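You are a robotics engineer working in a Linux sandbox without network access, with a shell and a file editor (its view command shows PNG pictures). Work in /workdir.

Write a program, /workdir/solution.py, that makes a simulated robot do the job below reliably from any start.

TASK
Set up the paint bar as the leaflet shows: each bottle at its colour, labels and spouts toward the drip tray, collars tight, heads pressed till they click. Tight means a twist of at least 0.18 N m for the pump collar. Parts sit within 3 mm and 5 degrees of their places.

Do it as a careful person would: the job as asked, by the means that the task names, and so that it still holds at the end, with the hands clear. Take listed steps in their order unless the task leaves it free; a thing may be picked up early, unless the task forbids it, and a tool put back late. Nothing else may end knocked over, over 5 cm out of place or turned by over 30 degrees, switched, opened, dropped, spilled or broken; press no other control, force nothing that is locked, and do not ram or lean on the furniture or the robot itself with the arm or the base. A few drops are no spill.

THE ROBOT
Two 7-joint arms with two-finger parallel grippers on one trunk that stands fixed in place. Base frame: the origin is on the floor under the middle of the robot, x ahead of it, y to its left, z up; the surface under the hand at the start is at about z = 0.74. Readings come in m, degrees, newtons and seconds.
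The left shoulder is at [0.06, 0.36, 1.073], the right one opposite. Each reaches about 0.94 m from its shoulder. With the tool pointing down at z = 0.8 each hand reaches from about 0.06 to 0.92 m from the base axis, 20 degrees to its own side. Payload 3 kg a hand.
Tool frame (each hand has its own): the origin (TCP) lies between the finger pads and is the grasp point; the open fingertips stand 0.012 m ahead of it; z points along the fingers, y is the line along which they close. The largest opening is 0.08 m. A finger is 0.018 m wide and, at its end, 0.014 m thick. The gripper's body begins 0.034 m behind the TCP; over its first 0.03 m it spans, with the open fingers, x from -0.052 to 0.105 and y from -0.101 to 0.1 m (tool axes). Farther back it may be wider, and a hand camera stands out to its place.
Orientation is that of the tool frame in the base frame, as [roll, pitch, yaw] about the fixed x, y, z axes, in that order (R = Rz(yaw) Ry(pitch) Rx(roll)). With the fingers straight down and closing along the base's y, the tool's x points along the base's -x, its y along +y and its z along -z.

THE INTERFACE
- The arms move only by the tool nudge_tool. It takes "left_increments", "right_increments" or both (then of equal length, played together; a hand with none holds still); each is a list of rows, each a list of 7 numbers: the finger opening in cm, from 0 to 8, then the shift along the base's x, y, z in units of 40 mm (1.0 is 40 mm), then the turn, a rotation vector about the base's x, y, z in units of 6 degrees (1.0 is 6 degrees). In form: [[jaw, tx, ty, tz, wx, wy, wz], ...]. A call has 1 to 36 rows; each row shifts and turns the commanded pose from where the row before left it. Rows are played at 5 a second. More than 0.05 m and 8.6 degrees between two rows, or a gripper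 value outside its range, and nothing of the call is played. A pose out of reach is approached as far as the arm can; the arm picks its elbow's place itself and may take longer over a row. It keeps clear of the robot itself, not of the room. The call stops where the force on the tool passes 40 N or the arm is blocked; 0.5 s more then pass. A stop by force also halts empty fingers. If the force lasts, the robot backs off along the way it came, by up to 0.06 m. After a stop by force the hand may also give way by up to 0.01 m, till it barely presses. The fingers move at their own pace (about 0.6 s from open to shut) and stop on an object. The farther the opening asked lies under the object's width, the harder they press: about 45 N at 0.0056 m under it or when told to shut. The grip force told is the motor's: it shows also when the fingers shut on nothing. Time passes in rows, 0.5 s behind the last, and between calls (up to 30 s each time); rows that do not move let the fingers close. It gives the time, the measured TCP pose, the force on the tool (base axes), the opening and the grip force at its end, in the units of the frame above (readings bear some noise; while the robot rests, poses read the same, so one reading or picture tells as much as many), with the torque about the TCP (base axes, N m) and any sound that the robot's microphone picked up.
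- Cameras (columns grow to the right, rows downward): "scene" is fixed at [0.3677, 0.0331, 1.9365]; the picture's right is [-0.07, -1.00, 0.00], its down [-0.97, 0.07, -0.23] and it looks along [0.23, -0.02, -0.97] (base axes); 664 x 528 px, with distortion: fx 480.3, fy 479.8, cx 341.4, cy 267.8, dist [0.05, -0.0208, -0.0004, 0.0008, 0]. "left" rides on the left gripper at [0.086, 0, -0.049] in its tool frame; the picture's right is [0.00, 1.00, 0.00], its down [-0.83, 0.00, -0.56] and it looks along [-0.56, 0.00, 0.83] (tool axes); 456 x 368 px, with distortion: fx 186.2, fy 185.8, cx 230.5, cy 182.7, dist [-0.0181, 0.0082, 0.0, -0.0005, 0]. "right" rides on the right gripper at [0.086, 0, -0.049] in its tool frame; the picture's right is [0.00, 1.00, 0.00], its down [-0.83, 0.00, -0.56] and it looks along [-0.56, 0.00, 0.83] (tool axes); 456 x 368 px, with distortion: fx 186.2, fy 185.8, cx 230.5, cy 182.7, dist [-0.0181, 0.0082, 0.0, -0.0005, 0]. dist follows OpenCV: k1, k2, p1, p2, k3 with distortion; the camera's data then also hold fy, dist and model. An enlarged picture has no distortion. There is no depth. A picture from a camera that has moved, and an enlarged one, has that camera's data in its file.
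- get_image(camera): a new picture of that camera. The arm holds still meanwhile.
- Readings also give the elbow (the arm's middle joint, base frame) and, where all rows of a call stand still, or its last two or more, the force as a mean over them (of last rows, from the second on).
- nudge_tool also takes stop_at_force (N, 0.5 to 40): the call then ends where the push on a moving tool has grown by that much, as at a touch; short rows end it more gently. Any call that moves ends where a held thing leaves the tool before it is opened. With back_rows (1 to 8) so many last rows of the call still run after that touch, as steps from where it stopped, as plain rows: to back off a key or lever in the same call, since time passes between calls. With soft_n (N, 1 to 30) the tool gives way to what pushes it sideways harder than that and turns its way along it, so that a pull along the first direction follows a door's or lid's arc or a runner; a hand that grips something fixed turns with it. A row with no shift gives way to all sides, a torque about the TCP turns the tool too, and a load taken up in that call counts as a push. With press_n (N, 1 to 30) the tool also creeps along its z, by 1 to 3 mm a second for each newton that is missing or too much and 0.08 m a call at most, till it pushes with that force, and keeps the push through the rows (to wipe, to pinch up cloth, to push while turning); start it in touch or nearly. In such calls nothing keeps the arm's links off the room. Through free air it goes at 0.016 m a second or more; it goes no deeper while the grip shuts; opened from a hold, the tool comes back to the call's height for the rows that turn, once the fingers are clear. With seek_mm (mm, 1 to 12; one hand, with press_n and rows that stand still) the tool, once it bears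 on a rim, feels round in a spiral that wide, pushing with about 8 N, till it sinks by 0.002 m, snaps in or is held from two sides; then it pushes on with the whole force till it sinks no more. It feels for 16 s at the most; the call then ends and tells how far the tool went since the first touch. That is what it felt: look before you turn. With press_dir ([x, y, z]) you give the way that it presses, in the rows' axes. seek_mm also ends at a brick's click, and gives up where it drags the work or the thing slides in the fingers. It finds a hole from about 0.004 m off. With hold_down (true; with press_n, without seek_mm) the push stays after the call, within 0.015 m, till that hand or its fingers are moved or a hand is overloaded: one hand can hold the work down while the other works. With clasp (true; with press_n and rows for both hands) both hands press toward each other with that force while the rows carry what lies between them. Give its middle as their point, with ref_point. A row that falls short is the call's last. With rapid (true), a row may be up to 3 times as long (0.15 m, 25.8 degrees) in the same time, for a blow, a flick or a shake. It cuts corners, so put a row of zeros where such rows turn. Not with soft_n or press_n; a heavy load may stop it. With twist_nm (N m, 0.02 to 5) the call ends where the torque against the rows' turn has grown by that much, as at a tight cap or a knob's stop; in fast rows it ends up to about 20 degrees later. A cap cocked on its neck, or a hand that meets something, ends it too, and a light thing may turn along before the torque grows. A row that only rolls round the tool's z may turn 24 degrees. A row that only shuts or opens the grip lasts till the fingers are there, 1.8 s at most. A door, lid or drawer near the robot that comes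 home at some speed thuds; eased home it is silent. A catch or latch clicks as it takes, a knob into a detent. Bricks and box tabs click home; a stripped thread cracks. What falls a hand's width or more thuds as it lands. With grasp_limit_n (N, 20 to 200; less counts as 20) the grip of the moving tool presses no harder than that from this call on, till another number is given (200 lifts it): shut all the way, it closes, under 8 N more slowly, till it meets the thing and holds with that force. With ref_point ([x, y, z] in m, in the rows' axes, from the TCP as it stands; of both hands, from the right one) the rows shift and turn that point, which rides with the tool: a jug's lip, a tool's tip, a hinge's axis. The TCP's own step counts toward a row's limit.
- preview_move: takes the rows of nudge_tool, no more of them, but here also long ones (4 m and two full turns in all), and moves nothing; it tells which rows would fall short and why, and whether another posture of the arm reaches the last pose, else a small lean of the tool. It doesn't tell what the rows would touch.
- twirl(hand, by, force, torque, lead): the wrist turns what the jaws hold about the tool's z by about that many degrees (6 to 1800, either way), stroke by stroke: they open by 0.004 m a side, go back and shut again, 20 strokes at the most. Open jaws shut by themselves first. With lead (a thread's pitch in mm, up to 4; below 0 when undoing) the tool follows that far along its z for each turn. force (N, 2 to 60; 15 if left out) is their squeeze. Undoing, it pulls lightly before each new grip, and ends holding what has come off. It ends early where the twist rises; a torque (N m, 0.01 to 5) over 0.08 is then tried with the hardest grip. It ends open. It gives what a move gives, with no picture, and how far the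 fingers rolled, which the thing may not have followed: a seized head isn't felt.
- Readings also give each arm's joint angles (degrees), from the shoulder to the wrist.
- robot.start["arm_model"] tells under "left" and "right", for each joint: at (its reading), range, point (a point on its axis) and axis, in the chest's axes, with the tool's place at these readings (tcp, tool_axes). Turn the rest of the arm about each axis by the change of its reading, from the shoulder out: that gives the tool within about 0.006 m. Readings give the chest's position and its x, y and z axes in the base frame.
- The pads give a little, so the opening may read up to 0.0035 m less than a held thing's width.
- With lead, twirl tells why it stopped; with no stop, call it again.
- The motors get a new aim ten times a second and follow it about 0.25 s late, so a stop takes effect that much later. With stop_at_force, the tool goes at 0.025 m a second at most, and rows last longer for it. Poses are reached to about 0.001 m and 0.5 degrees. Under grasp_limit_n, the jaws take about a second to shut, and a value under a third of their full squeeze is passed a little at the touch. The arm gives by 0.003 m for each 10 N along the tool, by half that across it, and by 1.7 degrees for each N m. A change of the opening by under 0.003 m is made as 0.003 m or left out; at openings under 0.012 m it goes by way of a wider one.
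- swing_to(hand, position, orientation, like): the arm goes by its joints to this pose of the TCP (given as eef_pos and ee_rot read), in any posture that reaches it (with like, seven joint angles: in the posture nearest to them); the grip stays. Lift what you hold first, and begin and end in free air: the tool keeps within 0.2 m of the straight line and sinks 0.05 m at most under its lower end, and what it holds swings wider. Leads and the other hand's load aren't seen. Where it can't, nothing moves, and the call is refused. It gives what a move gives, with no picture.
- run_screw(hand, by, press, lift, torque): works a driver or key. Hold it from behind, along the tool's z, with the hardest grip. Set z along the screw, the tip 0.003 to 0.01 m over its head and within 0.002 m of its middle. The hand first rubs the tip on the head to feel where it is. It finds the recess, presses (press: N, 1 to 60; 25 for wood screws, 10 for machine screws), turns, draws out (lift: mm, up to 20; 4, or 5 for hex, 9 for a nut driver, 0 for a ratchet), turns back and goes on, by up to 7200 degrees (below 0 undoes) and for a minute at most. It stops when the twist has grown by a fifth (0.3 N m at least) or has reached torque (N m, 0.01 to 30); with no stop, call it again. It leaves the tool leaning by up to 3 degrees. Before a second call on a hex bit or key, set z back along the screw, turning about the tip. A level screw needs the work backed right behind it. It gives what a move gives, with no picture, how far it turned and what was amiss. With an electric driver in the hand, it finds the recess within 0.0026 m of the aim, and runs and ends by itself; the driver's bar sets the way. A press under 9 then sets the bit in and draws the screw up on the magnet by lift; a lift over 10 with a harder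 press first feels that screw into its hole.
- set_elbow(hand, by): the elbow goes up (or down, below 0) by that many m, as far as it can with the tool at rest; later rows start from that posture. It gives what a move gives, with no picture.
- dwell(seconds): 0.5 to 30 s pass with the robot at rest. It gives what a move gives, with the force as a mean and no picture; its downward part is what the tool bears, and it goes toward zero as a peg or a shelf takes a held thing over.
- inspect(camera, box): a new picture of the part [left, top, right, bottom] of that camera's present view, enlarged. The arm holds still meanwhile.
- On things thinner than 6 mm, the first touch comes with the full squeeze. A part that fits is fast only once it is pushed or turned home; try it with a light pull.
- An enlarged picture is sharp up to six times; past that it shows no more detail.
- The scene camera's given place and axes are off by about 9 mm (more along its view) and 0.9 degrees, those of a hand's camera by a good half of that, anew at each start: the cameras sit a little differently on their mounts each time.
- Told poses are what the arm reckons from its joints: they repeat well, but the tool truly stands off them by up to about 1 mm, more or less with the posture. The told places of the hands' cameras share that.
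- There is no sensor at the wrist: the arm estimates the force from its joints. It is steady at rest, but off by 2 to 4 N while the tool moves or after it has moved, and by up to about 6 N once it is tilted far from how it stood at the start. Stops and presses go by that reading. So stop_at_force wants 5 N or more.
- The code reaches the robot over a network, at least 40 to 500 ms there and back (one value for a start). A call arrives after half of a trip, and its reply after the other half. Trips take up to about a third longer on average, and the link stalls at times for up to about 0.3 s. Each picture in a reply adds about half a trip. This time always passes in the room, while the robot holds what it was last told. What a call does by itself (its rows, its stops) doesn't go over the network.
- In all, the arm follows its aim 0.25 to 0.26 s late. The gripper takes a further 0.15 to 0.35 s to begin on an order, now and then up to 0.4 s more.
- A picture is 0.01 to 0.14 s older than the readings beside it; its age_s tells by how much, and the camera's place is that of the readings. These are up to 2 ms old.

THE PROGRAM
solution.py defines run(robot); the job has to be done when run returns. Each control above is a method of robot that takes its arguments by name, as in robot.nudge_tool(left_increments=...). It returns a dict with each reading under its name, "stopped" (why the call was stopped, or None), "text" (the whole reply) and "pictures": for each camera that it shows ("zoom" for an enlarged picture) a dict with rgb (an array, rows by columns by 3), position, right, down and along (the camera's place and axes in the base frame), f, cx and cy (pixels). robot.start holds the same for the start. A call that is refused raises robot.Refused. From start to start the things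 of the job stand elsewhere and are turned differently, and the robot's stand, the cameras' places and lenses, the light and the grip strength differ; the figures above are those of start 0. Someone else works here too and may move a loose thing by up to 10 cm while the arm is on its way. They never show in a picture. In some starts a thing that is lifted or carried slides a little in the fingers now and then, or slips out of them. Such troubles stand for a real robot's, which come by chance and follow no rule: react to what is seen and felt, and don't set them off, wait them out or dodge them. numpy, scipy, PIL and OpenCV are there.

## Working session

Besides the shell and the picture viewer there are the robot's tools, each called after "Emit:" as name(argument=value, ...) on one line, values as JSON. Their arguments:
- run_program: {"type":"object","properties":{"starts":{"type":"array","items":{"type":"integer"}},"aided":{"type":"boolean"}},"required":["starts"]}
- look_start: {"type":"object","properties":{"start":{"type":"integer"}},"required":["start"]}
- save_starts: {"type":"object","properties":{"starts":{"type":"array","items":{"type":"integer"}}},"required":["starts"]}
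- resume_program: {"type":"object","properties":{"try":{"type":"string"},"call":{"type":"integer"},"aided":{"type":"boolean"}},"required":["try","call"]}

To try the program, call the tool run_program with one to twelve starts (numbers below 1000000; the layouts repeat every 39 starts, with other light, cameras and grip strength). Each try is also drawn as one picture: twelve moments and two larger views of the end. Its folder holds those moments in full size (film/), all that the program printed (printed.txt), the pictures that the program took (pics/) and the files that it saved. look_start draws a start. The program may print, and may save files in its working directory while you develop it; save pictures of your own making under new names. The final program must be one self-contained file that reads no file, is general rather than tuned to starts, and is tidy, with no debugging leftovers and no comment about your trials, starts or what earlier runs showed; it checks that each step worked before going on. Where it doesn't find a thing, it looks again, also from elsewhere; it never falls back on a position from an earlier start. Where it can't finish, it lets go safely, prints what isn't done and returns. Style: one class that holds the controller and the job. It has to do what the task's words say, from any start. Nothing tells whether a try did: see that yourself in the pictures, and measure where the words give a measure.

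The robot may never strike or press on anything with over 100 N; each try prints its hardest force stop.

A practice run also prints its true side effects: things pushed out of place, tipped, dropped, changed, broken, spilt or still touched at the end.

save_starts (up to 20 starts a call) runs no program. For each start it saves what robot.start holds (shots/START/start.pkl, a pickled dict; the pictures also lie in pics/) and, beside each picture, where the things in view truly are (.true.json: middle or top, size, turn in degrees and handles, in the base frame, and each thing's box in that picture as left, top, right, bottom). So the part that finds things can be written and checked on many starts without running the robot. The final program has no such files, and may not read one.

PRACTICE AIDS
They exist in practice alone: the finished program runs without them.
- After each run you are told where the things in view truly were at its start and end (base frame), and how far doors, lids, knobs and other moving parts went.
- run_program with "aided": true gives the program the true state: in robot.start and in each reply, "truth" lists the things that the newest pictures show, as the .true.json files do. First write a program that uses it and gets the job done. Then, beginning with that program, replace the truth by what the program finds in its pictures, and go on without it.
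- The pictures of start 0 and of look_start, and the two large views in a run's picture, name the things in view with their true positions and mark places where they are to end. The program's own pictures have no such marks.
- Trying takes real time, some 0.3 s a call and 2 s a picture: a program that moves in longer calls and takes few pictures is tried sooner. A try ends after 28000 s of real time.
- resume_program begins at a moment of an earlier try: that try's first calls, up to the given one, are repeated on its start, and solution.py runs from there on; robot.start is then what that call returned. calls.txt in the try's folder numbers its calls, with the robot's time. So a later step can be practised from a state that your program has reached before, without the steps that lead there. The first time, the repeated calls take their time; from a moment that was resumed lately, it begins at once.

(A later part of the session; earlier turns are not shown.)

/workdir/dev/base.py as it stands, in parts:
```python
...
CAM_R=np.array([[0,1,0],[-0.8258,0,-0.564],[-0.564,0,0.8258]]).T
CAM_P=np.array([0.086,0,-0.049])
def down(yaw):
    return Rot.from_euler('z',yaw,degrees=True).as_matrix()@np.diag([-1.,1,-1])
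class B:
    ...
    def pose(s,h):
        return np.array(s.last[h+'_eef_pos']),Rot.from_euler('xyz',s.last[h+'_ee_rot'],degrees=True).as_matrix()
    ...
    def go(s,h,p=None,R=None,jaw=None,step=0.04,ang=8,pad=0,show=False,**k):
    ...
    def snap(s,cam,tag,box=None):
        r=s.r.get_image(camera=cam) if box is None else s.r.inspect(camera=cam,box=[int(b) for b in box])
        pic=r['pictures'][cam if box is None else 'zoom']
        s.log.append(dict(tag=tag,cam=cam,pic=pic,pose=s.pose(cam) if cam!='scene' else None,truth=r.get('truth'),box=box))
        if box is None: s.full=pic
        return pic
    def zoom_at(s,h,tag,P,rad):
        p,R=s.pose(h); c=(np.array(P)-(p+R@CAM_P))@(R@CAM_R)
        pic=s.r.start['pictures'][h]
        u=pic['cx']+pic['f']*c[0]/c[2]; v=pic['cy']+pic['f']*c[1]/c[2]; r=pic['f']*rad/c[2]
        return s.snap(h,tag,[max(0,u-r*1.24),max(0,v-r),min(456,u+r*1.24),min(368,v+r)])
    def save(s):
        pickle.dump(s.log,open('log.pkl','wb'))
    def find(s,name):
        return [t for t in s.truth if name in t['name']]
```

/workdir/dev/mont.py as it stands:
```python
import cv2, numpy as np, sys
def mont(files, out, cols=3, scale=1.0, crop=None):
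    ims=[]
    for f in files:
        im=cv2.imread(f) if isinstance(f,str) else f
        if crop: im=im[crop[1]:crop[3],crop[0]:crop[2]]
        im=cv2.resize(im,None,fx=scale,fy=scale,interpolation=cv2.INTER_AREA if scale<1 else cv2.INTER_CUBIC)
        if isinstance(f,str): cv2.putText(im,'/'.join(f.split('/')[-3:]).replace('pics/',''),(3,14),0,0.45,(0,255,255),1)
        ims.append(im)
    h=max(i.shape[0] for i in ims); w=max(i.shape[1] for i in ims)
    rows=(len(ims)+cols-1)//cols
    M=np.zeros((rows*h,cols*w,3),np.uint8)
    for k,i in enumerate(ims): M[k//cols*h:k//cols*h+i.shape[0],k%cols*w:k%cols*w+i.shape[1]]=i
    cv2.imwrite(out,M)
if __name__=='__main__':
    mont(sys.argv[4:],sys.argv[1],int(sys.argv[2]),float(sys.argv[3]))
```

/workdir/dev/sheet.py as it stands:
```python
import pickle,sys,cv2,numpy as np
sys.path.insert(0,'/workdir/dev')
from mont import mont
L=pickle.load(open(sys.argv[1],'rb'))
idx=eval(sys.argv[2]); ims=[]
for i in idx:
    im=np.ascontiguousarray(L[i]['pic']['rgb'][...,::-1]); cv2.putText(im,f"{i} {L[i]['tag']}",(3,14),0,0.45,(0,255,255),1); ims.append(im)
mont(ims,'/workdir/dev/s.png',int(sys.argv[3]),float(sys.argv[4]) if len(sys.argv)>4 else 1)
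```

Emit:
run_program(starts=[0], aided=true)

```text
start 0: the program ran to its end; ended at 34 s after 22 calls; force stops 0; side effects: none; picture: runs/004_start0/film.png
truly, at the start (base frame, m): paint bar stand middle [0.725, -0.07, 0.761], turned 74.0 degrees; square yellow paint bottle middle [0.535, 0.211, 0.796], turned 75.0 degrees; pump barrel middle [0.83, -0.291, 0.813], turned -81.0 degrees; square blue paint bottle middle [0.622, 0.402, 0.796], turned -117.0 degrees; pump barrel middle [0.84, -0.361, 0.813], turned -81.0 degrees; square green paint bottle middle [0.559, 0.039, 0.796], turned 166.0 degrees; pump barrel middle [0.85, -0.43, 0.813], turned -81.0 degrees; drip tray middle [0.774, 0.284, 0.748], turned 82.0 degrees; steel grate middle [0.643, 0.182, 0.752], turned -88.0 degrees; pump collar middle [0.44, -0.121, 0.748], turned -161.0 degrees; pump head middle [0.725, -0.307, 0.774], turned -81.0 degrees; pump collar middle [0.432, -0.33, 0.748], turned 13.0 degrees; pump head middle [0.736, -0.376, 0.774], turned -81.0 degrees; pump collar middle [0.67, -0.508, 0.753], turned -158.0 degrees; pump head middle [0.746, -0.446, 0.774], turned -81.0 degrees; drying board middle [0.749, -0.374, 0.788], turned -81.0 degrees
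truly, at the end (base frame, m): paint bar stand middle [0.614, -0.123, 0.761], turned 34.0 degrees; square yellow paint bottle middle [0.535, 0.211, 0.796], turned 75.0 degrees; pump barrel middle [0.83, -0.291, 0.813], turned -81.0 degrees; square blue paint bottle middle [0.622, 0.402, 0.796], turned -117.0 degrees; pump barrel middle [0.84, -0.361, 0.813], turned -81.0 degrees; square green paint bottle middle [0.559, 0.039, 0.796], turned 166.0 degrees; pump barrel middle [0.85, -0.43, 0.813], turned -81.0 degrees; drip tray middle [0.774, 0.284, 0.748], turned 82.0 degrees; steel grate middle [0.643, 0.182, 0.752], turned -88.0 degrees; pump collar middle [0.44, -0.121, 0.748], turned -161.0 degrees; pump head middle [0.725, -0.307, 0.774], turned -81.0 degrees; pump collar middle [0.432, -0.33, 0.748], turned 13.0 degrees; pump head middle [0.736, -0.376, 0.774], turned -81.0 degrees; pump collar middle [0.67, -0.508, 0.753], turned -158.0 degrees; pump head middle [0.746, -0.446, 0.774], turned -81.0 degrees; drying board middle [0.749, -0.374, 0.788], turned -81.0 degrees
.432, -0.33, 0.748], 'size': [0.035, 0.035, 0.017], 'yaw': 13.0, 'tilt': 0, 'foot_top_z': [0.74, 0.757]}, {'name': 'pump head', 'centre': [0.736, -0.376, 0.774], 'size': [0.027, 0.077, 0.028], 'yaw': -81.0, 'tilt': 1, 'foot_top_z': [0.759, 0.788]}, {'name': 'pump collar', 'centre': [0.67, -0.508, 0.753], 'size': [0.035, 0.035, 0.017], 'yaw': -158.0, 'tilt': 18, 'foot_top_z': [0.739, 0.768]}, {'name': 'pump head', 'centre': [0.746, -0.446, 0.774], 'size': [0.027, 0.077, 0.028], 'yaw': -81.0, 'tilt': 1, 'foot_top_z': [0.759, 0.788]}, {'name': 'drying board', 'centre': [0.749, -0.374, 0.788], 'size': [0.23, 0.235, 0.096], 'yaw': -81.0, 'tilt': 0, 'foot_top_z': [0.74, 0.836]}, {'name': 'paint bar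 leaflet', 'centre': [0.954, 0.274, 0.873], 'size': [0.42, 0.193, 0.265], 'yaw': -89.0, 'tilt': 0, 'foot_top_z': [0.74, 1.005]}]
 left t 14.9 [0.6283, -0.0767, 0.7966] [179.8, 0.2, 124.0] F [0.2, 0.7, -7.2] T [0.24, -0.18, 0.03] w 0.0245 45.3 STOP None ["left joints allow a turn about the tool's z of: [220.0, -160.0]"]
 left t 16.7 [0.6282, -0.0781, 0.7749] [180.0, 0.3, 124.0] F [-0.1, 0.9, -5.0] T [0.24, -0.25, 0.21] w 0.0245 44.9 STOP stopped in row 1 (left hand): the force on the tool changed by as much as was asked; the commanded pose now lies on the row's line, as far along as the tool got ["left joints allow a turn about the tool's z of: [220.0, -160.0]", "stopped in row 1 (left hand): the force on the tool changed by as much as was asked; the commanded pose now lies on the row's line, as far along as the tool got"]
 left t 18.7 [0.6281, -0.0781, 0.7748] [180.0, 0.3, 123.9] F [-1.5, 0.7, 2.4] T [-0.08, -0.02, 0.1] w 0.0453 0.1 STOP None ["left joints allow a turn about the tool's z of: [220.0, -160.0]"]
 left t 20.5 [0.6276, -0.0774, 0.9752] [-179.9, 0.3, 123.9] F [0.0, 0.9, 1.8] T [0.05, 0.08, 0.04] w 0.0453 0.1 STOP None ["left joints allow a turn about the tool's z of: [210.0, -140.0]"]
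 right t 25.8 [0.4498, -0.3311, 1.0635] [-179.5, 55.8, -89.5] F [-3.6, -4.8, -2.4] T [0.31, -0.08, -0.31] w 0.08 0.0 STOP None ["right joints allow a turn about the tool's z of: [250.0, -150.0]"]
 right t 29.8 [0.4499, -0.3312, 1.0633] [-179.8, 55.8, -90.0] F [-3.8, -4.1, -2.2] T [0.35, -0.22, -0.4] w 0.08 0.0 STOP None ["right joints allow a turn about the tool's z of: [240.0, -150.0]"]
 right t 33.7 [0.4499, -0.331, 1.0636] [179.4, 55.4, -90.3] F [-2.6, -3.7, -2.7] T [0.4, -0.03, -0.27] w 0.08 0.1 STOP None ["right joints allow a turn about the tool's z of: [240.0, -150.0]"]
```

```bash
cd /workdir; head -5 runs/004_start0/printed.txt | cut -c1-300; python3 dev/sheet.py runs/004_start0/log.pkl "range(0,5)" 3 1.3
```

```text
 left t 4.5 [0.7093, -0.0274, 0.807] [180.0, 0.1, 164.0] F [-0.6, 0.0, 2.9] T [0.09, 0.13, -0.05] w 0.045 0.0 STOP None ["left joints allow a turn about the tool's z of: [240.0, -110.0]"]
 left t 6.3 [0.7071, -0.0277, 0.7753] [179.9, 0.1, 163.9] F [0.4, 0.4, 2.0] T [0.05, 0.05, 0.04] w 0.045 0.1 STOP None ["left joints allow a turn about the tool's z of: [240.0, -110.0]"]
 left t 8.3 [0.7073, -0.027, 0.775] [-180.0, 0.0, 164.0] F [0.4, 1.7, 1.8] T [0.01, 0.1, 0.01] w 0.0245 45.2 STOP None ["left joints allow a turn about the tool's z of: [240.0, -110.0]"]
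 left t 9.8 [0.7077, -0.0284, 0.7954] [179.7, -0.3, 164.0] F [-0.9, -0.2, -8.8] T [0.38, -0.12, 0.0] w 0.0245 45.3 STOP None ["left joints allow a turn about the tool's z of: [240.0, -110.0]"]
 left t 11.4 [0.7079, -0.0282, 0.7957] [179.9, 0.0, 164.0] F [-1.6, 0.5, -6.9] T [0.25, -0.17, -0.01] w 0.0245 44.6 STOP None []
```

View /workdir/dev/s.png

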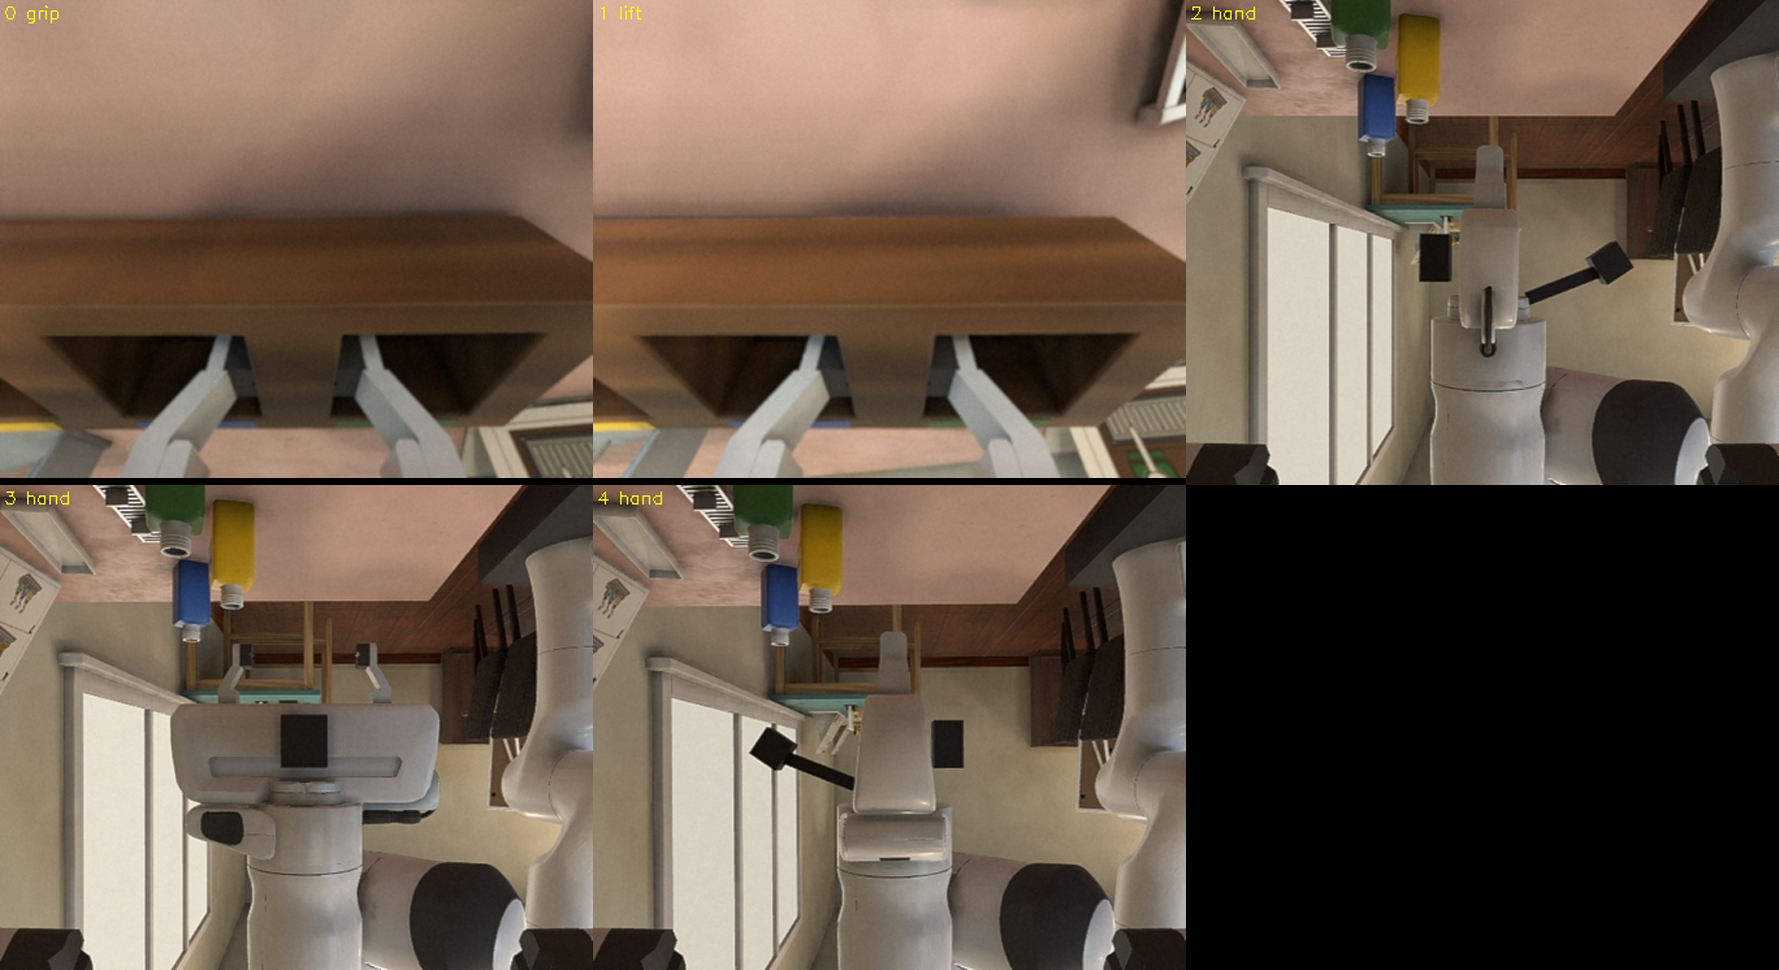

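```bash
cd /workdir; cat dev/base.py > solution.py; cat >> solution.py <<'E'
def view(b,h,P,yaw,pitch,dist,roll=0):
    Rt=Rot.from_euler('z',yaw,degrees=True).as_matrix()@Rot.from_euler('yx',[34.3-pitch,roll],degrees=True).as_matrix()@np.diag([-1.,1,-1])
    al=(Rt@CAM_R)[:,2]
    p=np.array(P)-al*dist-Rt@CAM_P
    p0,R0=b.pose(h)
    y0=np.degrees(np.arctan2(-R0[1,0],-R0[0,0]))
    if abs(y0-yaw)>100: b.go(h,(p0+p)/2+[0,0,0.03],down((y0+yaw)/2))
    e=b.go(h,p,Rt,pad=2)
    if e>0.004: print('short',h,yaw,pitch,e)
def run(robot):
    b=B(robot)
    b.go('right',[0.45,-0.5,1.05],down(0))
    st=np.array(b.find('stand')[0]['centre'])
    for yaw,pitch,d in((-16,34,0.3),(-16,22,0.3),(-16,50,0.3),(-60,34,0.3),(-100,34,0.3),(-30,34,0.4),(20,34,0.3),(45,40,0.3)):
        view(b,'left',st,yaw,pitch,d); b.zoom_at('left','stand',st,0.115)
    b.snap('left','stand')
    for nm,rad,k in(('tray',0.105,0),('grate',0.1,0),('yellow',0.065,0)):
        P=b.find(nm)[k]['centre']
        for yaw,pitch in((0,25),(-50,34),(-90,50),(50,34),(80,45))+(((-150,34),(-170,20)) if nm=='yellow' else ()):
            view(b,'left',P,yaw,pitch,0.33); b.zoom_at('left',nm,P,rad)
    b.go('left',[0.45,0.5,1.05],down(0))
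    for yaw,pitch,d in((16,34,0.3),(16,22,0.3),(16,50,0.3),(60,34,0.3),(100,34,0.3),(130,34,0.3),(30,34,0.4),(-20,34,0.3),(-55,40,0.3)):
        view(b,'right',st,yaw,pitch,d); b.zoom_at('right','stand',st,0.115)
    b.snap('right','stand')
    P=b.find('board')[0]['centre']
    for yaw,pitch in((0,34),(-50,40),(60,40)):
        view(b,'right',P,yaw,pitch,0.4); b.zoom_at('right','board',P,0.16)
    for nm,rad,k,dz in(('barrel',0.03,1,0.04),('head',0.04,0,0),('collar',0.025,0,0)):
        P=np.array(b.find(nm)[k]['centre'])+[0,0,dz]
        for yaw,pitch in((9,34),(9,55),(70,45),(-50,45)):
            view(b,'right',P,yaw,pitch,0.22); b.zoom_at('right',nm,P,rad)
    # lift a barrel and a head, and look at them with the other hand
    P=np.array(b.find('barrel')[0]['centre']); g=np.array([P[0],P[1],0.853])
    b.go('right',g+[-0.05,0,0.1],down(9),jaw=3.5); b.go('right',g+[0,0,0.04]); b.go('right',g,stop_at_force=8,show=True)
    b.zoom_at('right','barrel_open',g,0.035)
    b.go('right',jaw=0,pad=4,show=True); b.zoom_at('right','barrel_grip',g,0.035)
    b.go('right',g+[0,0,0.11],step=0.01,show=True); b.snap('right','barrel_up')
    b.go('right',[0.55,-0.15,1.0],down(0),pad=2)
    Rt=Rot.from_euler('z',-90,degrees=True).as_matrix()@Rot.from_euler('y',-55.7,degrees=True).as_matrix()@np.diag([-1.,1,-1])
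    b.go('left',np.array([0.55,0.1,0.96])-Rt@CAM_P,Rt,show=True,pad=2)
    b.zoom_at('left','barrel_held',[0.55,-0.15,0.96],0.075); b.log[-1]['other']=b.pose('right')
    b.save()
E
```

```text
(no output)
```

Emit:
run_program(starts=[0], aided=true)

```text
start 0: the program ran to its end; ended at 170 s after 122 calls; force stops 0; side effects: pb pump0 is still touched; picture: runs/005_start0/film.png
truly, at the start (base frame, m): paint bar stand middle [0.725, -0.07, 0.761], turned 74.0 degrees; square yellow paint bottle middle [0.535, 0.211, 0.796], turned 75.0 degrees; pump barrel middle [0.83, -0.291, 0.813], turned -81.0 degrees; square blue paint bottle middle [0.622, 0.402, 0.796], turned -117.0 degrees; pump barrel middle [0.84, -0.361, 0.813], turned -81.0 degrees; square green paint bottle middle [0.559, 0.039, 0.796], turned 166.0 degrees; pump barrel middle [0.85, -0.43, 0.813], turned -81.0 degrees; drip tray middle [0.774, 0.284, 0.748], turned 82.0 degrees; steel grate middle [0.643, 0.182, 0.752], turned -88.0 degrees; pump collar middle [0.44, -0.121, 0.748], turned -161.0 degrees; pump head middle [0.725, -0.307, 0.774], turned -81.0 degrees; pump collar middle [0.432, -0.33, 0.748], turned 13.0 degrees; pump head middle [0.736, -0.376, 0.774], turned -81.0 degrees; pump collar middle [0.67, -0.508, 0.753], turned -158.0 degrees; pump head middle [0.746, -0.446, 0.774], turned -81.0 degrees; drying board middle [0.749, -0.374, 0.788], turned -81.0 degrees
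truly, at the end (base frame, m): paint bar stand middle [0.725, -0.07, 0.761], turned 74.0 degrees; square yellow paint bottle middle [0.535, 0.211, 0.796], turned 75.0 degrees; pump barrel middle [0.549, -0.15, 0.96], turned -90.0 degrees; square blue paint bottle middle [0.622, 0.402, 0.796], turned -117.0 degrees; pump barrel middle [0.84, -0.361, 0.813], turned -81.0 degrees; square green paint bottle middle [0.559, 0.039, 0.796], turned 166.0 degrees; pump barrel middle [0.85, -0.43, 0.813], turned -81.0 degrees; drip tray middle [0.774, 0.284, 0.748], turned 82.0 degrees; steel grate middle [0.643, 0.182, 0.752], turned -88.0 degrees; pump collar middle [0.44, -0.121, 0.748], turned -161.0 degrees; pump head middle [0.725, -0.307, 0.774], turned -81.0 degrees; pump collar middle [0.432, -0.33, 0.748], turned 13.0 degrees; pump head middle [0.736, -0.376, 0.774], turned -81.0 degrees; pump collar middle [0.67, -0.508, 0.753], turned -158.0 degrees; pump head middle [0.746, -0.446, 0.774], turned -81.0 degrees; drying board middle [0.749, -0.374, 0.788], turned -81.0 degrees
 right t 158.7 [0.8306, -0.2907, 0.8536] [-180.0, -0.1, -171.2] F [-0.1, 0.1, 1.2] T [-0.01, -0.14, -0.11] w 0.0353 0.1 STOP None ["right joints allow a turn about the tool's z of: [140.0, -220.0]"]
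 right t 161.0 [0.8306, -0.291, 0.8536] [179.9, -0.1, -171.2] F [0.1, 0.1, 1.3] T [-0.01, -0.14, -0.1] w 0.0127 45.6 STOP None ["right joints allow a turn about the tool's z of: [140.0, -220.0]"]
 right t 163.9 [0.8296, -0.2907, 0.9623] [-180.0, -0.1, -171.2] F [-0.1, -0.9, 0.2] T [0.04, -0.04, 0.01] w 0.0127 45.0 STOP None ["right joints allow a turn about the tool's z of: [130.0, -210.0]"]
 left t 170.1 [0.5496, 0.0115, 1.0037] [-179.9, 55.6, 90.4] F [0.2, 3.2, -0.7] T [-0.34, 0.11, -0.06] w 0.08 0.1 STOP None ["left joints allow a turn about the tool's z of: [180.0, -230.0]"]
```

```bash
cd /workdir; grep short runs/005_start0/printed.txt; python3 - <<'E'
import pickle
L=pickle.load(open('runs/005_start0/log.pkl','rb'))
print([(i,l['tag'],l['cam'][0]) for i,l in enumerate(L)])
print({k:v for k,v in L[8]['pic'].items() if k!='rgb'})
E
python3 dev/sheet.py runs/005_start0/log.pkl "[36,37,38,51,52,53,54,21,24]" 3 1.2
```

```text
[(0, 'stand', 'l'), (1, 'stand', 'l'), (2, 'stand', 'l'), (3, 'stand', 'l'), (4, 'stand', 'l'), (5, 'stand', 'l'), (6, 'stand', 'l'), (7, 'stand', 'l'), (8, 'stand', 'l'), (9, 'tray', 'l'), (10, 'tray', 'l'), (11, 'tray', 'l'), (12, 'tray', 'l'), (13, 'tray', 'l'), (14, 'grate', 'l'), (15, 'grate', 'l'), (16, 'grate', 'l'), (17, 'grate', 'l'), (18, 'grate', 'l'), (19, 'yellow', 'l'), (20, 'yellow', 'l'), (21, 'yellow', 'l'), (22, 'yellow', 'l'), (23, 'yellow', 'l'), (24, 'yellow', 'l'), (25, 'yellow', 'l'), (26, 'stand', 'r'), (27, 'stand', 'r'), (28, 'stand', 'r'), (29, 'stand', 'r'), (30, 'stand', 'r'), (31, 'stand', 'r'), (32, 'stand', 'r'), (33, 'stand', 'r'), (34, 'stand', 'r'), (35, 'stand', 'r'), (36, 'board', 'r'), (37, 'board', 'r'), (38, 'board', 'r'), (39, 'barrel', 'r'), (40, 'barrel', 'r'), (41, 'barrel', 'r'), (42, 'barrel', 'r'),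 (43, 'head', 'r'), (44, 'head', 'r'), (45, 'head', 'r'), (46, 'head', 'r'), (47, 'collar', 'r'), (48, 'collar', 'r'), (49, 'collar', 'r'), (50, 'collar', 'r'), (51, 'barrel_open', 'r'), (52, 'barrel_grip', 'r'), (53, 'barrel_up', 'r'), (54, 'barrel_held', 'l')]
{'position': array([ 0.5889, -0.2076,  0.9902]), 'right': array([-0.7104,  0.7038, -0.0045]), 'down': array([0.5374, 0.5465, 0.6423]), 'along': array([ 0.4546,  0.4539, -0.7664]), 'f': 186.2, 'cx': 230.5, 'cy': 182.7, 'fy': 185.8, 'dist': array([-0.0181,  0.0082,  0.    , -0.0005,  0.    ]), 'model': 'radial', 'age_s': 0.026}
```

View /workdir/dev/s.png

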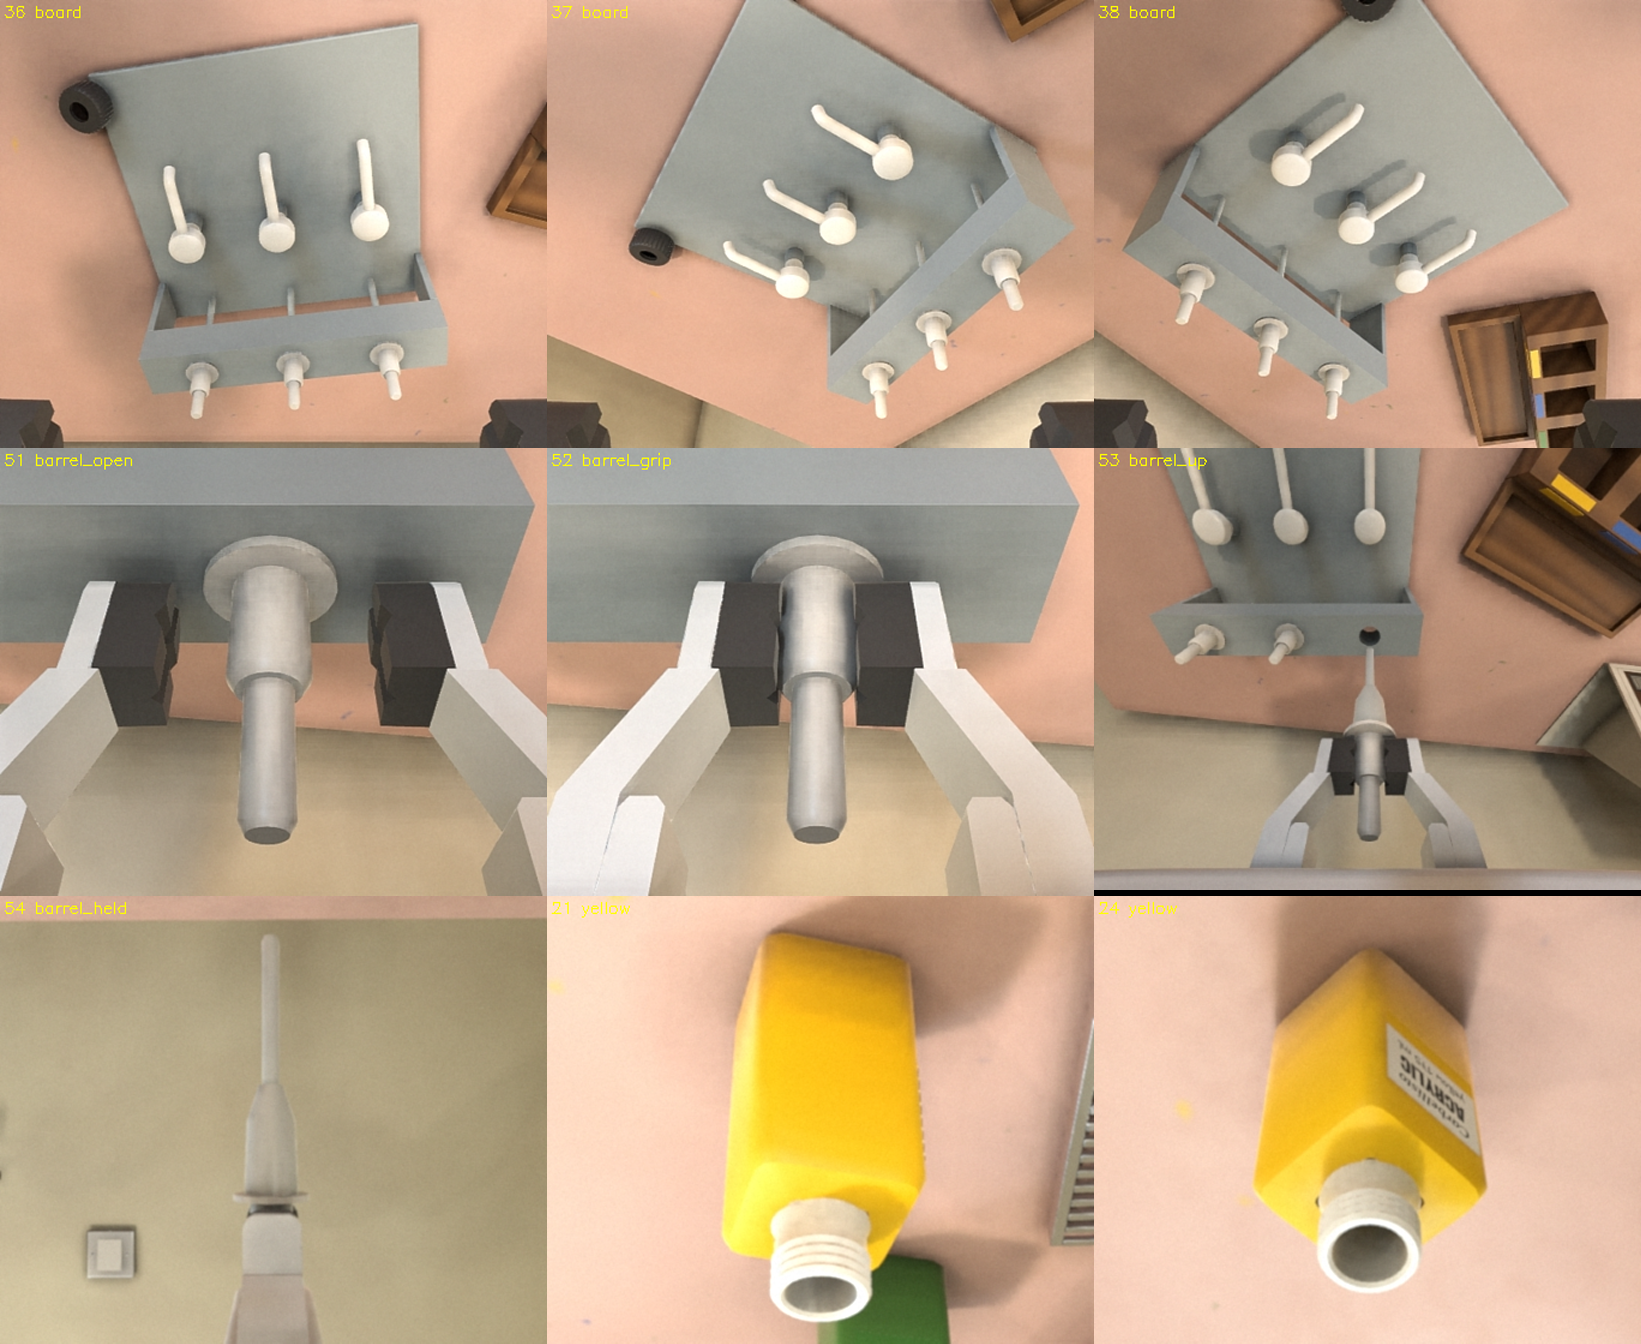

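```bash
cd /workdir; cat > dev/meas.py <<'E'
import pickle, cv2, numpy as np, sys
from scipy.spatial.transform import Rotation as Rot
from scipy.optimize import least_squares
sys.path.insert(0,'/workdir/dev')
from mont import mont
def TT(p=(0,0,0),w=(0,0,0)):
    T=np.eye(4); T[:3,:3]=Rot.from_rotvec(w).as_matrix(); T[:3,3]=p; return T
def shot(pic):
    im=pic['rgb']; f=pic['f']
    if 'dist' in pic:
        K=np.array([[f,0,pic['cx']],[0,pic['fy'],pic['cy']],[0,0,1]]); K2=K.copy(); K2[1,1]=f
        im=cv2.undistort(im,K,np.array(pic['dist']),None,K2)
    T=np.eye(4); R=np.array([pic['right'],pic['down'],pic['along']]).T
    T[:3,:3]=Rot.from_matrix(R).as_matrix(); T[:3,3]=pic['position']
    return dict(rgb=im,img=cv2.GaussianBlur(im.astype(np.float32),(0,0),0.8),f=f,c=np.array([pic['cx'],pic['cy']]),T=T)
def seg(a,b,n):
    a=np.array(a,float);b=np.array(b,float); t=(np.arange(n)[:,None]+.5)/n
    t=0.04+0.92*t
    return a+(b-a)*t, np.tile((b-a)/np.linalg.norm(b-a),(n,1))
def rect(x0,x1,y0,y1,z,nx,ny,cut=0):
    return [seg([x0+cut,y0,z],[x1-cut,y0,z],nx),seg([x0+cut,y1,z],[x1-cut,y1,z],nx),seg([x0,y0+cut,z],[x0,y1-cut,z],ny),seg([x1,y0+cut,z],[x1,y1-cut,z],ny)]
def ring(r,z,n=48,c=(0,0),ry=None):
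    a=np.arange(n)*2*np.pi/n; ry=ry or r
    D=np.c_[-r*np.sin(a),ry*np.cos(a),0*a]
    return np.c_[c[0]+r*np.cos(a),c[1]+ry*np.sin(a),0*a+z],D/np.linalg.norm(D,axis=1)[:,None]
def tube(a,b,r,eye,n=8):
    a=np.array(a,float);b=np.array(b,float);d=(b-a)/np.linalg.norm(b-a)
    v=eye-a; v=v-d*(v@d); L=np.linalg.norm(v); v/=L; s=np.cross(d,v); k=min(r/L,.99)
    return [seg(a+o,b+o,n) for o in (r*(k*v+g*np.sqrt(1-k*k)*s) for g in(-1,1))]
def box(x0,x1,y0,y1,z0,z1): return (0,np.array([x0,y0,z0]),np.array([x1,y1,z1]))
def cyl(r,z0,z1,c=(0,0)): return (1,np.array([c[0]-r,c[1]-r,z0]),np.array([c[0]+r,c[1]+r,z1]))
def hidden(P,eye,solids,eps=0.25):
    d=eye-P; out=np.zeros(len(P),bool); d=np.where(abs(d)<1e-9,1e-9,d)
    for k,lo,hi in solids:
        t1=(lo+eps-P)/d; t2=(hi-eps-P)/d
        tn=np.minimum(t1,t2).max(1); tf=np.maximum(t1,t2).min(1)
        if k:
            q=P[:,:2]-(lo+hi)[:2]/2; r=(hi[0]-lo[0])/2-eps
            A=(d[:,:2]**2).sum(1);Bq=(q*d[:,:2]).sum(1);C=(q*q).sum(1)-r*r; D=Bq*Bq-A*C; s=np.sqrt(np.maximum(D,0))
            tn=np.maximum(tn,(-Bq-s)/A); tf=np.where(D>0,np.minimum(tf,(-Bq+s)/A),-1)
        out|=(tf>np.maximum(tn,0))&(tn<1)
    return out
def project(sh,M,To,model,dims,off=0):
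    C=np.linalg.inv(sh['T']@M)@To; eye=np.linalg.inv(C)[:3,3]*1000
    ed,sol=model(dims,eye); P=np.vstack([e[0] for e in ed]); D=np.vstack([e[1] for e in ed])
    ids=np.concatenate([[i]*len(e[0]) for i,e in enumerate(ed)])
    def pr(P):
        Q=P/1000@C[:3,:3].T+C[:3,3]; return sh['c']+off+sh['f']*Q[:,:2]/Q[:,2:]
    return pr,P,D,eye,sol,ids
def search(sh,uv,n,w):
    s=np.arange(-w-1,w+1.01,.5); t=np.c_[-n[:,1],n[:,0]]
    pr=0
    for k in(-1.5,0,1.5):
        q=(uv+k*t)[:,None]+s[None,:,None]*n[:,None]; q=q.astype(np.float32)
        pr=pr+cv2.remap(sh['img'],q[...,0],q[...,1],cv2.INTER_LINEAR,borderMode=cv2.BORDER_REPLICATE)/3
    g=np.linalg.norm(pr[:,2:]-pr[:,:-2],axis=2); s=s[1:-1]
    pk=(g[:,1:-1]>=g[:,2:])&(g[:,1:-1]>g[:,:-2])
    sc=np.where(pk,np.minimum(g[:,1:-1],25)*np.exp(-.5*(s[1:-1]/(w*.6))**2),0); i=sc.argmax(1)+1; r=np.arange(len(i))
    a,b,c=g[r,i-1],g[r,i],g[r,i+1]
    d=s[i]+.25*(a-c)/np.minimum(a-2*b+c,-1e-6)
    return d,(sc.max(1)>0)&(b>4)
def solve(shots,cams,model,dims,free,pose,mounts,fit_mount=(),ws=(8,6,4,3,2.5,2),fit_pose=(0,1,5),off=0,fit_off=False,draw=None,verbose=True):
    dims=dict(dims); x0=np.r_[pose,[dims[k] for k in free],np.concatenate([mounts[h] for h in fit_mount]+[[]]),off]
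    act=list(fit_pose)+list(range(6,len(x0)-(0 if fit_off else 1)))
    def un(x):
        d=dict(dims); d.update(zip(free,x[6:6+len(free)])); m=dict(mounts)
        for i,h in enumerate(fit_mount): m[h]=x[6+len(free)+6*i:][:6]
        To=TT(x[:3]/1000,(0,0,np.radians(x[5])))@TT(w=np.radians([x[3],x[4],0]))
        return To,d,{h:TT(v[:3]/1000,np.radians(v[3:])) for h,v in m.items()},m,x[-1]
    x=x0.copy()
    for w in ws:
        To,d,M,m,o=un(x); obs=[]
        for sh,h in zip(shots,cams):
            pr,P,D,eye,sol,ids=project(sh,M[h],To,model,d,o); uv=pr(P); t=pr(P+D*.1)-uv; t/=np.linalg.norm(t,axis=1)[:,None]; n=np.c_[t[:,1],-t[:,0]]
            H,W=sh['img'].shape[:2]
            vis=~hidden(P,eye,sol)&(uv>4).all(1)&(uv<[W-5,H-5]).all(1)
            dd,ok=search(sh,uv,n,w); obs.append((vis&ok,uv+n*dd[:,None],n,vis,uv,ids))
        def res(z):
            y=x.copy(); y[act]=z; To,d,M,m,o=un(y); out=[]
            for sh,h,(k,q,n,_,_,_) in zip(shots,cams,obs):
                pr,P,*_=project(sh,M[h],To,model,d,o); out.append(((pr(P)-q)*n).sum(1)[k])
            return np.concatenate(out+[(z-x0[act])*0.02])
        r=least_squares(res,x[act],loss='cauchy',f_scale=max(.4,w/6),max_nfev=6,diff_step=None); x[act]=r.x
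    To,d,M,m,o=un(x)
    if verbose:
        print('pose',x[:6].round(2),'med res',np.median(abs(r.fun)).round(3),'off',round(o,2)); print({k:round(float(d[k]),2) for k in free})
        for h in fit_mount: print(h,m[h].round(3))
    if draw:
        ims=[]
        for sh,(k,q,n,vis,uv,ids) in zip(shots,obs):
            im=cv2.resize(sh['rgb'][...,::-1],None,fx=2,fy=2,interpolation=cv2.INTER_CUBIC)
            for p,kk,qq in zip(uv[vis],k[vis],q[vis]):
                cv2.circle(im,tuple((p*2*8+4).round().astype(int)),9,(0,255,0) if kk and np.linalg.norm(p-qq)<1 else (0,0,255),-1,cv2.LINE_AA,3)
            ims.append(im)
        mont([ims[i] for i in draw],'/workdir/dev/s.png',2)
    return x[:6],d,m,o
E
cat > dev/m_stand.py <<'E'
from meas import *
L=pickle.load(open('../runs/005_start0/log.pkl','rb'))
def stand(d,eye):
    l,w,H,h=d['l'],d['w'],d['H'],d['h']; yb=d['yb']; p=d['p']; q=d['q']; yc=d['yc']
    ed=rect(-l,l,yb,w,H,30,10)+[seg([-l,-w,h],[l,-w,h],30),seg([-l,-w,h],[-l,yb,h],8),seg([l,-w,h],[l,yb,h],8)]
    ed+=rect(-l,l,-w,w,0,30,16)
    ed+=[seg([-d['rl'],d['r0'],h],[d['rl'],d['r0'],h],30)]+[seg([s*d['rl'],d['r0'],h],[s*d['rl'],yb-4,h],8) for s in(-1,1)]
    sol=[box(-l,l,-w,w,0,4),box(-l,l,-w,d['r0'],0,h),box(-l,-d['rl'],-w,yb,0,h),box(d['rl'],l,-w,yb,0,h),box(-l,l,yb,w,0,H)]
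    for k in(-1,0,1):
        ed+=rect(k*p-q,k*p+q,yc-q,yc+q,H,8,8)+rect(k*p-d['s'],k*p+d['s'],d['s0'],d['s1'],H,8,2)
    return ed,sol
dims=dict(l=118,w=70,H=42,h=14,yb=-6,p=76,q=25.5,yc=33,rl=109.5,r0=-62,s=23,s0=-4,s1=4)
if __name__=='__main__':
    S=[l for l in L if l['tag']=='stand']; shots=[shot(l['pic']) for l in S]; cams=[l['cam'] for l in S]
    m={'left':np.zeros(6),'right':np.zeros(6)}
    pose,d,m,o=solve(shots,cams,stand,dims,[],[725,-70,740,0,0,74],m,('left','right'),ws=(14,12,10,8,6))
    pose,d,m,o=solve(shots,cams,stand,dims,[k for k in dims if k not in()],pose,m,('left','right'),ws=(8,6,5,4,3,2,2),draw=[0,4,13,17],fit_off=True)
    pickle.dump((pose,d,m,o),open('stand.pkl','wb'))
E
cd dev; time python3 m_stand.py
```

```text
pose [723.91 -70.2  740.     0.     0.    73.75] med res 1.228 off 0.0
{}
left [ 2.743  0.574 -1.013  0.208 -0.186  0.841]
right [  1.837   0.939 -14.22    0.112  -0.452   0.113]
pose [723.82 -69.09 740.     0.     0.    74.1 ] med res 0.448 off -0.86
{'l': 117.52, 'w': 66.23, 'H': 42.31, 'h': 16.59, 'yb': -4.95, 'p': 73.82, 'q': 24.85, 'yc': 30.69, 'rl': 108.94, 'r0': -63.77, 's': 22.11, 's0': -4.75, 's1': 3.46}
left [-3.005  1.423  8.405  0.28   0.808  0.538]
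right [ 0.665  1.3   -2.834  0.108 -0.351  0.022]
real	0m25.288s
user	0m29.342s
sys	0m0.418s
```

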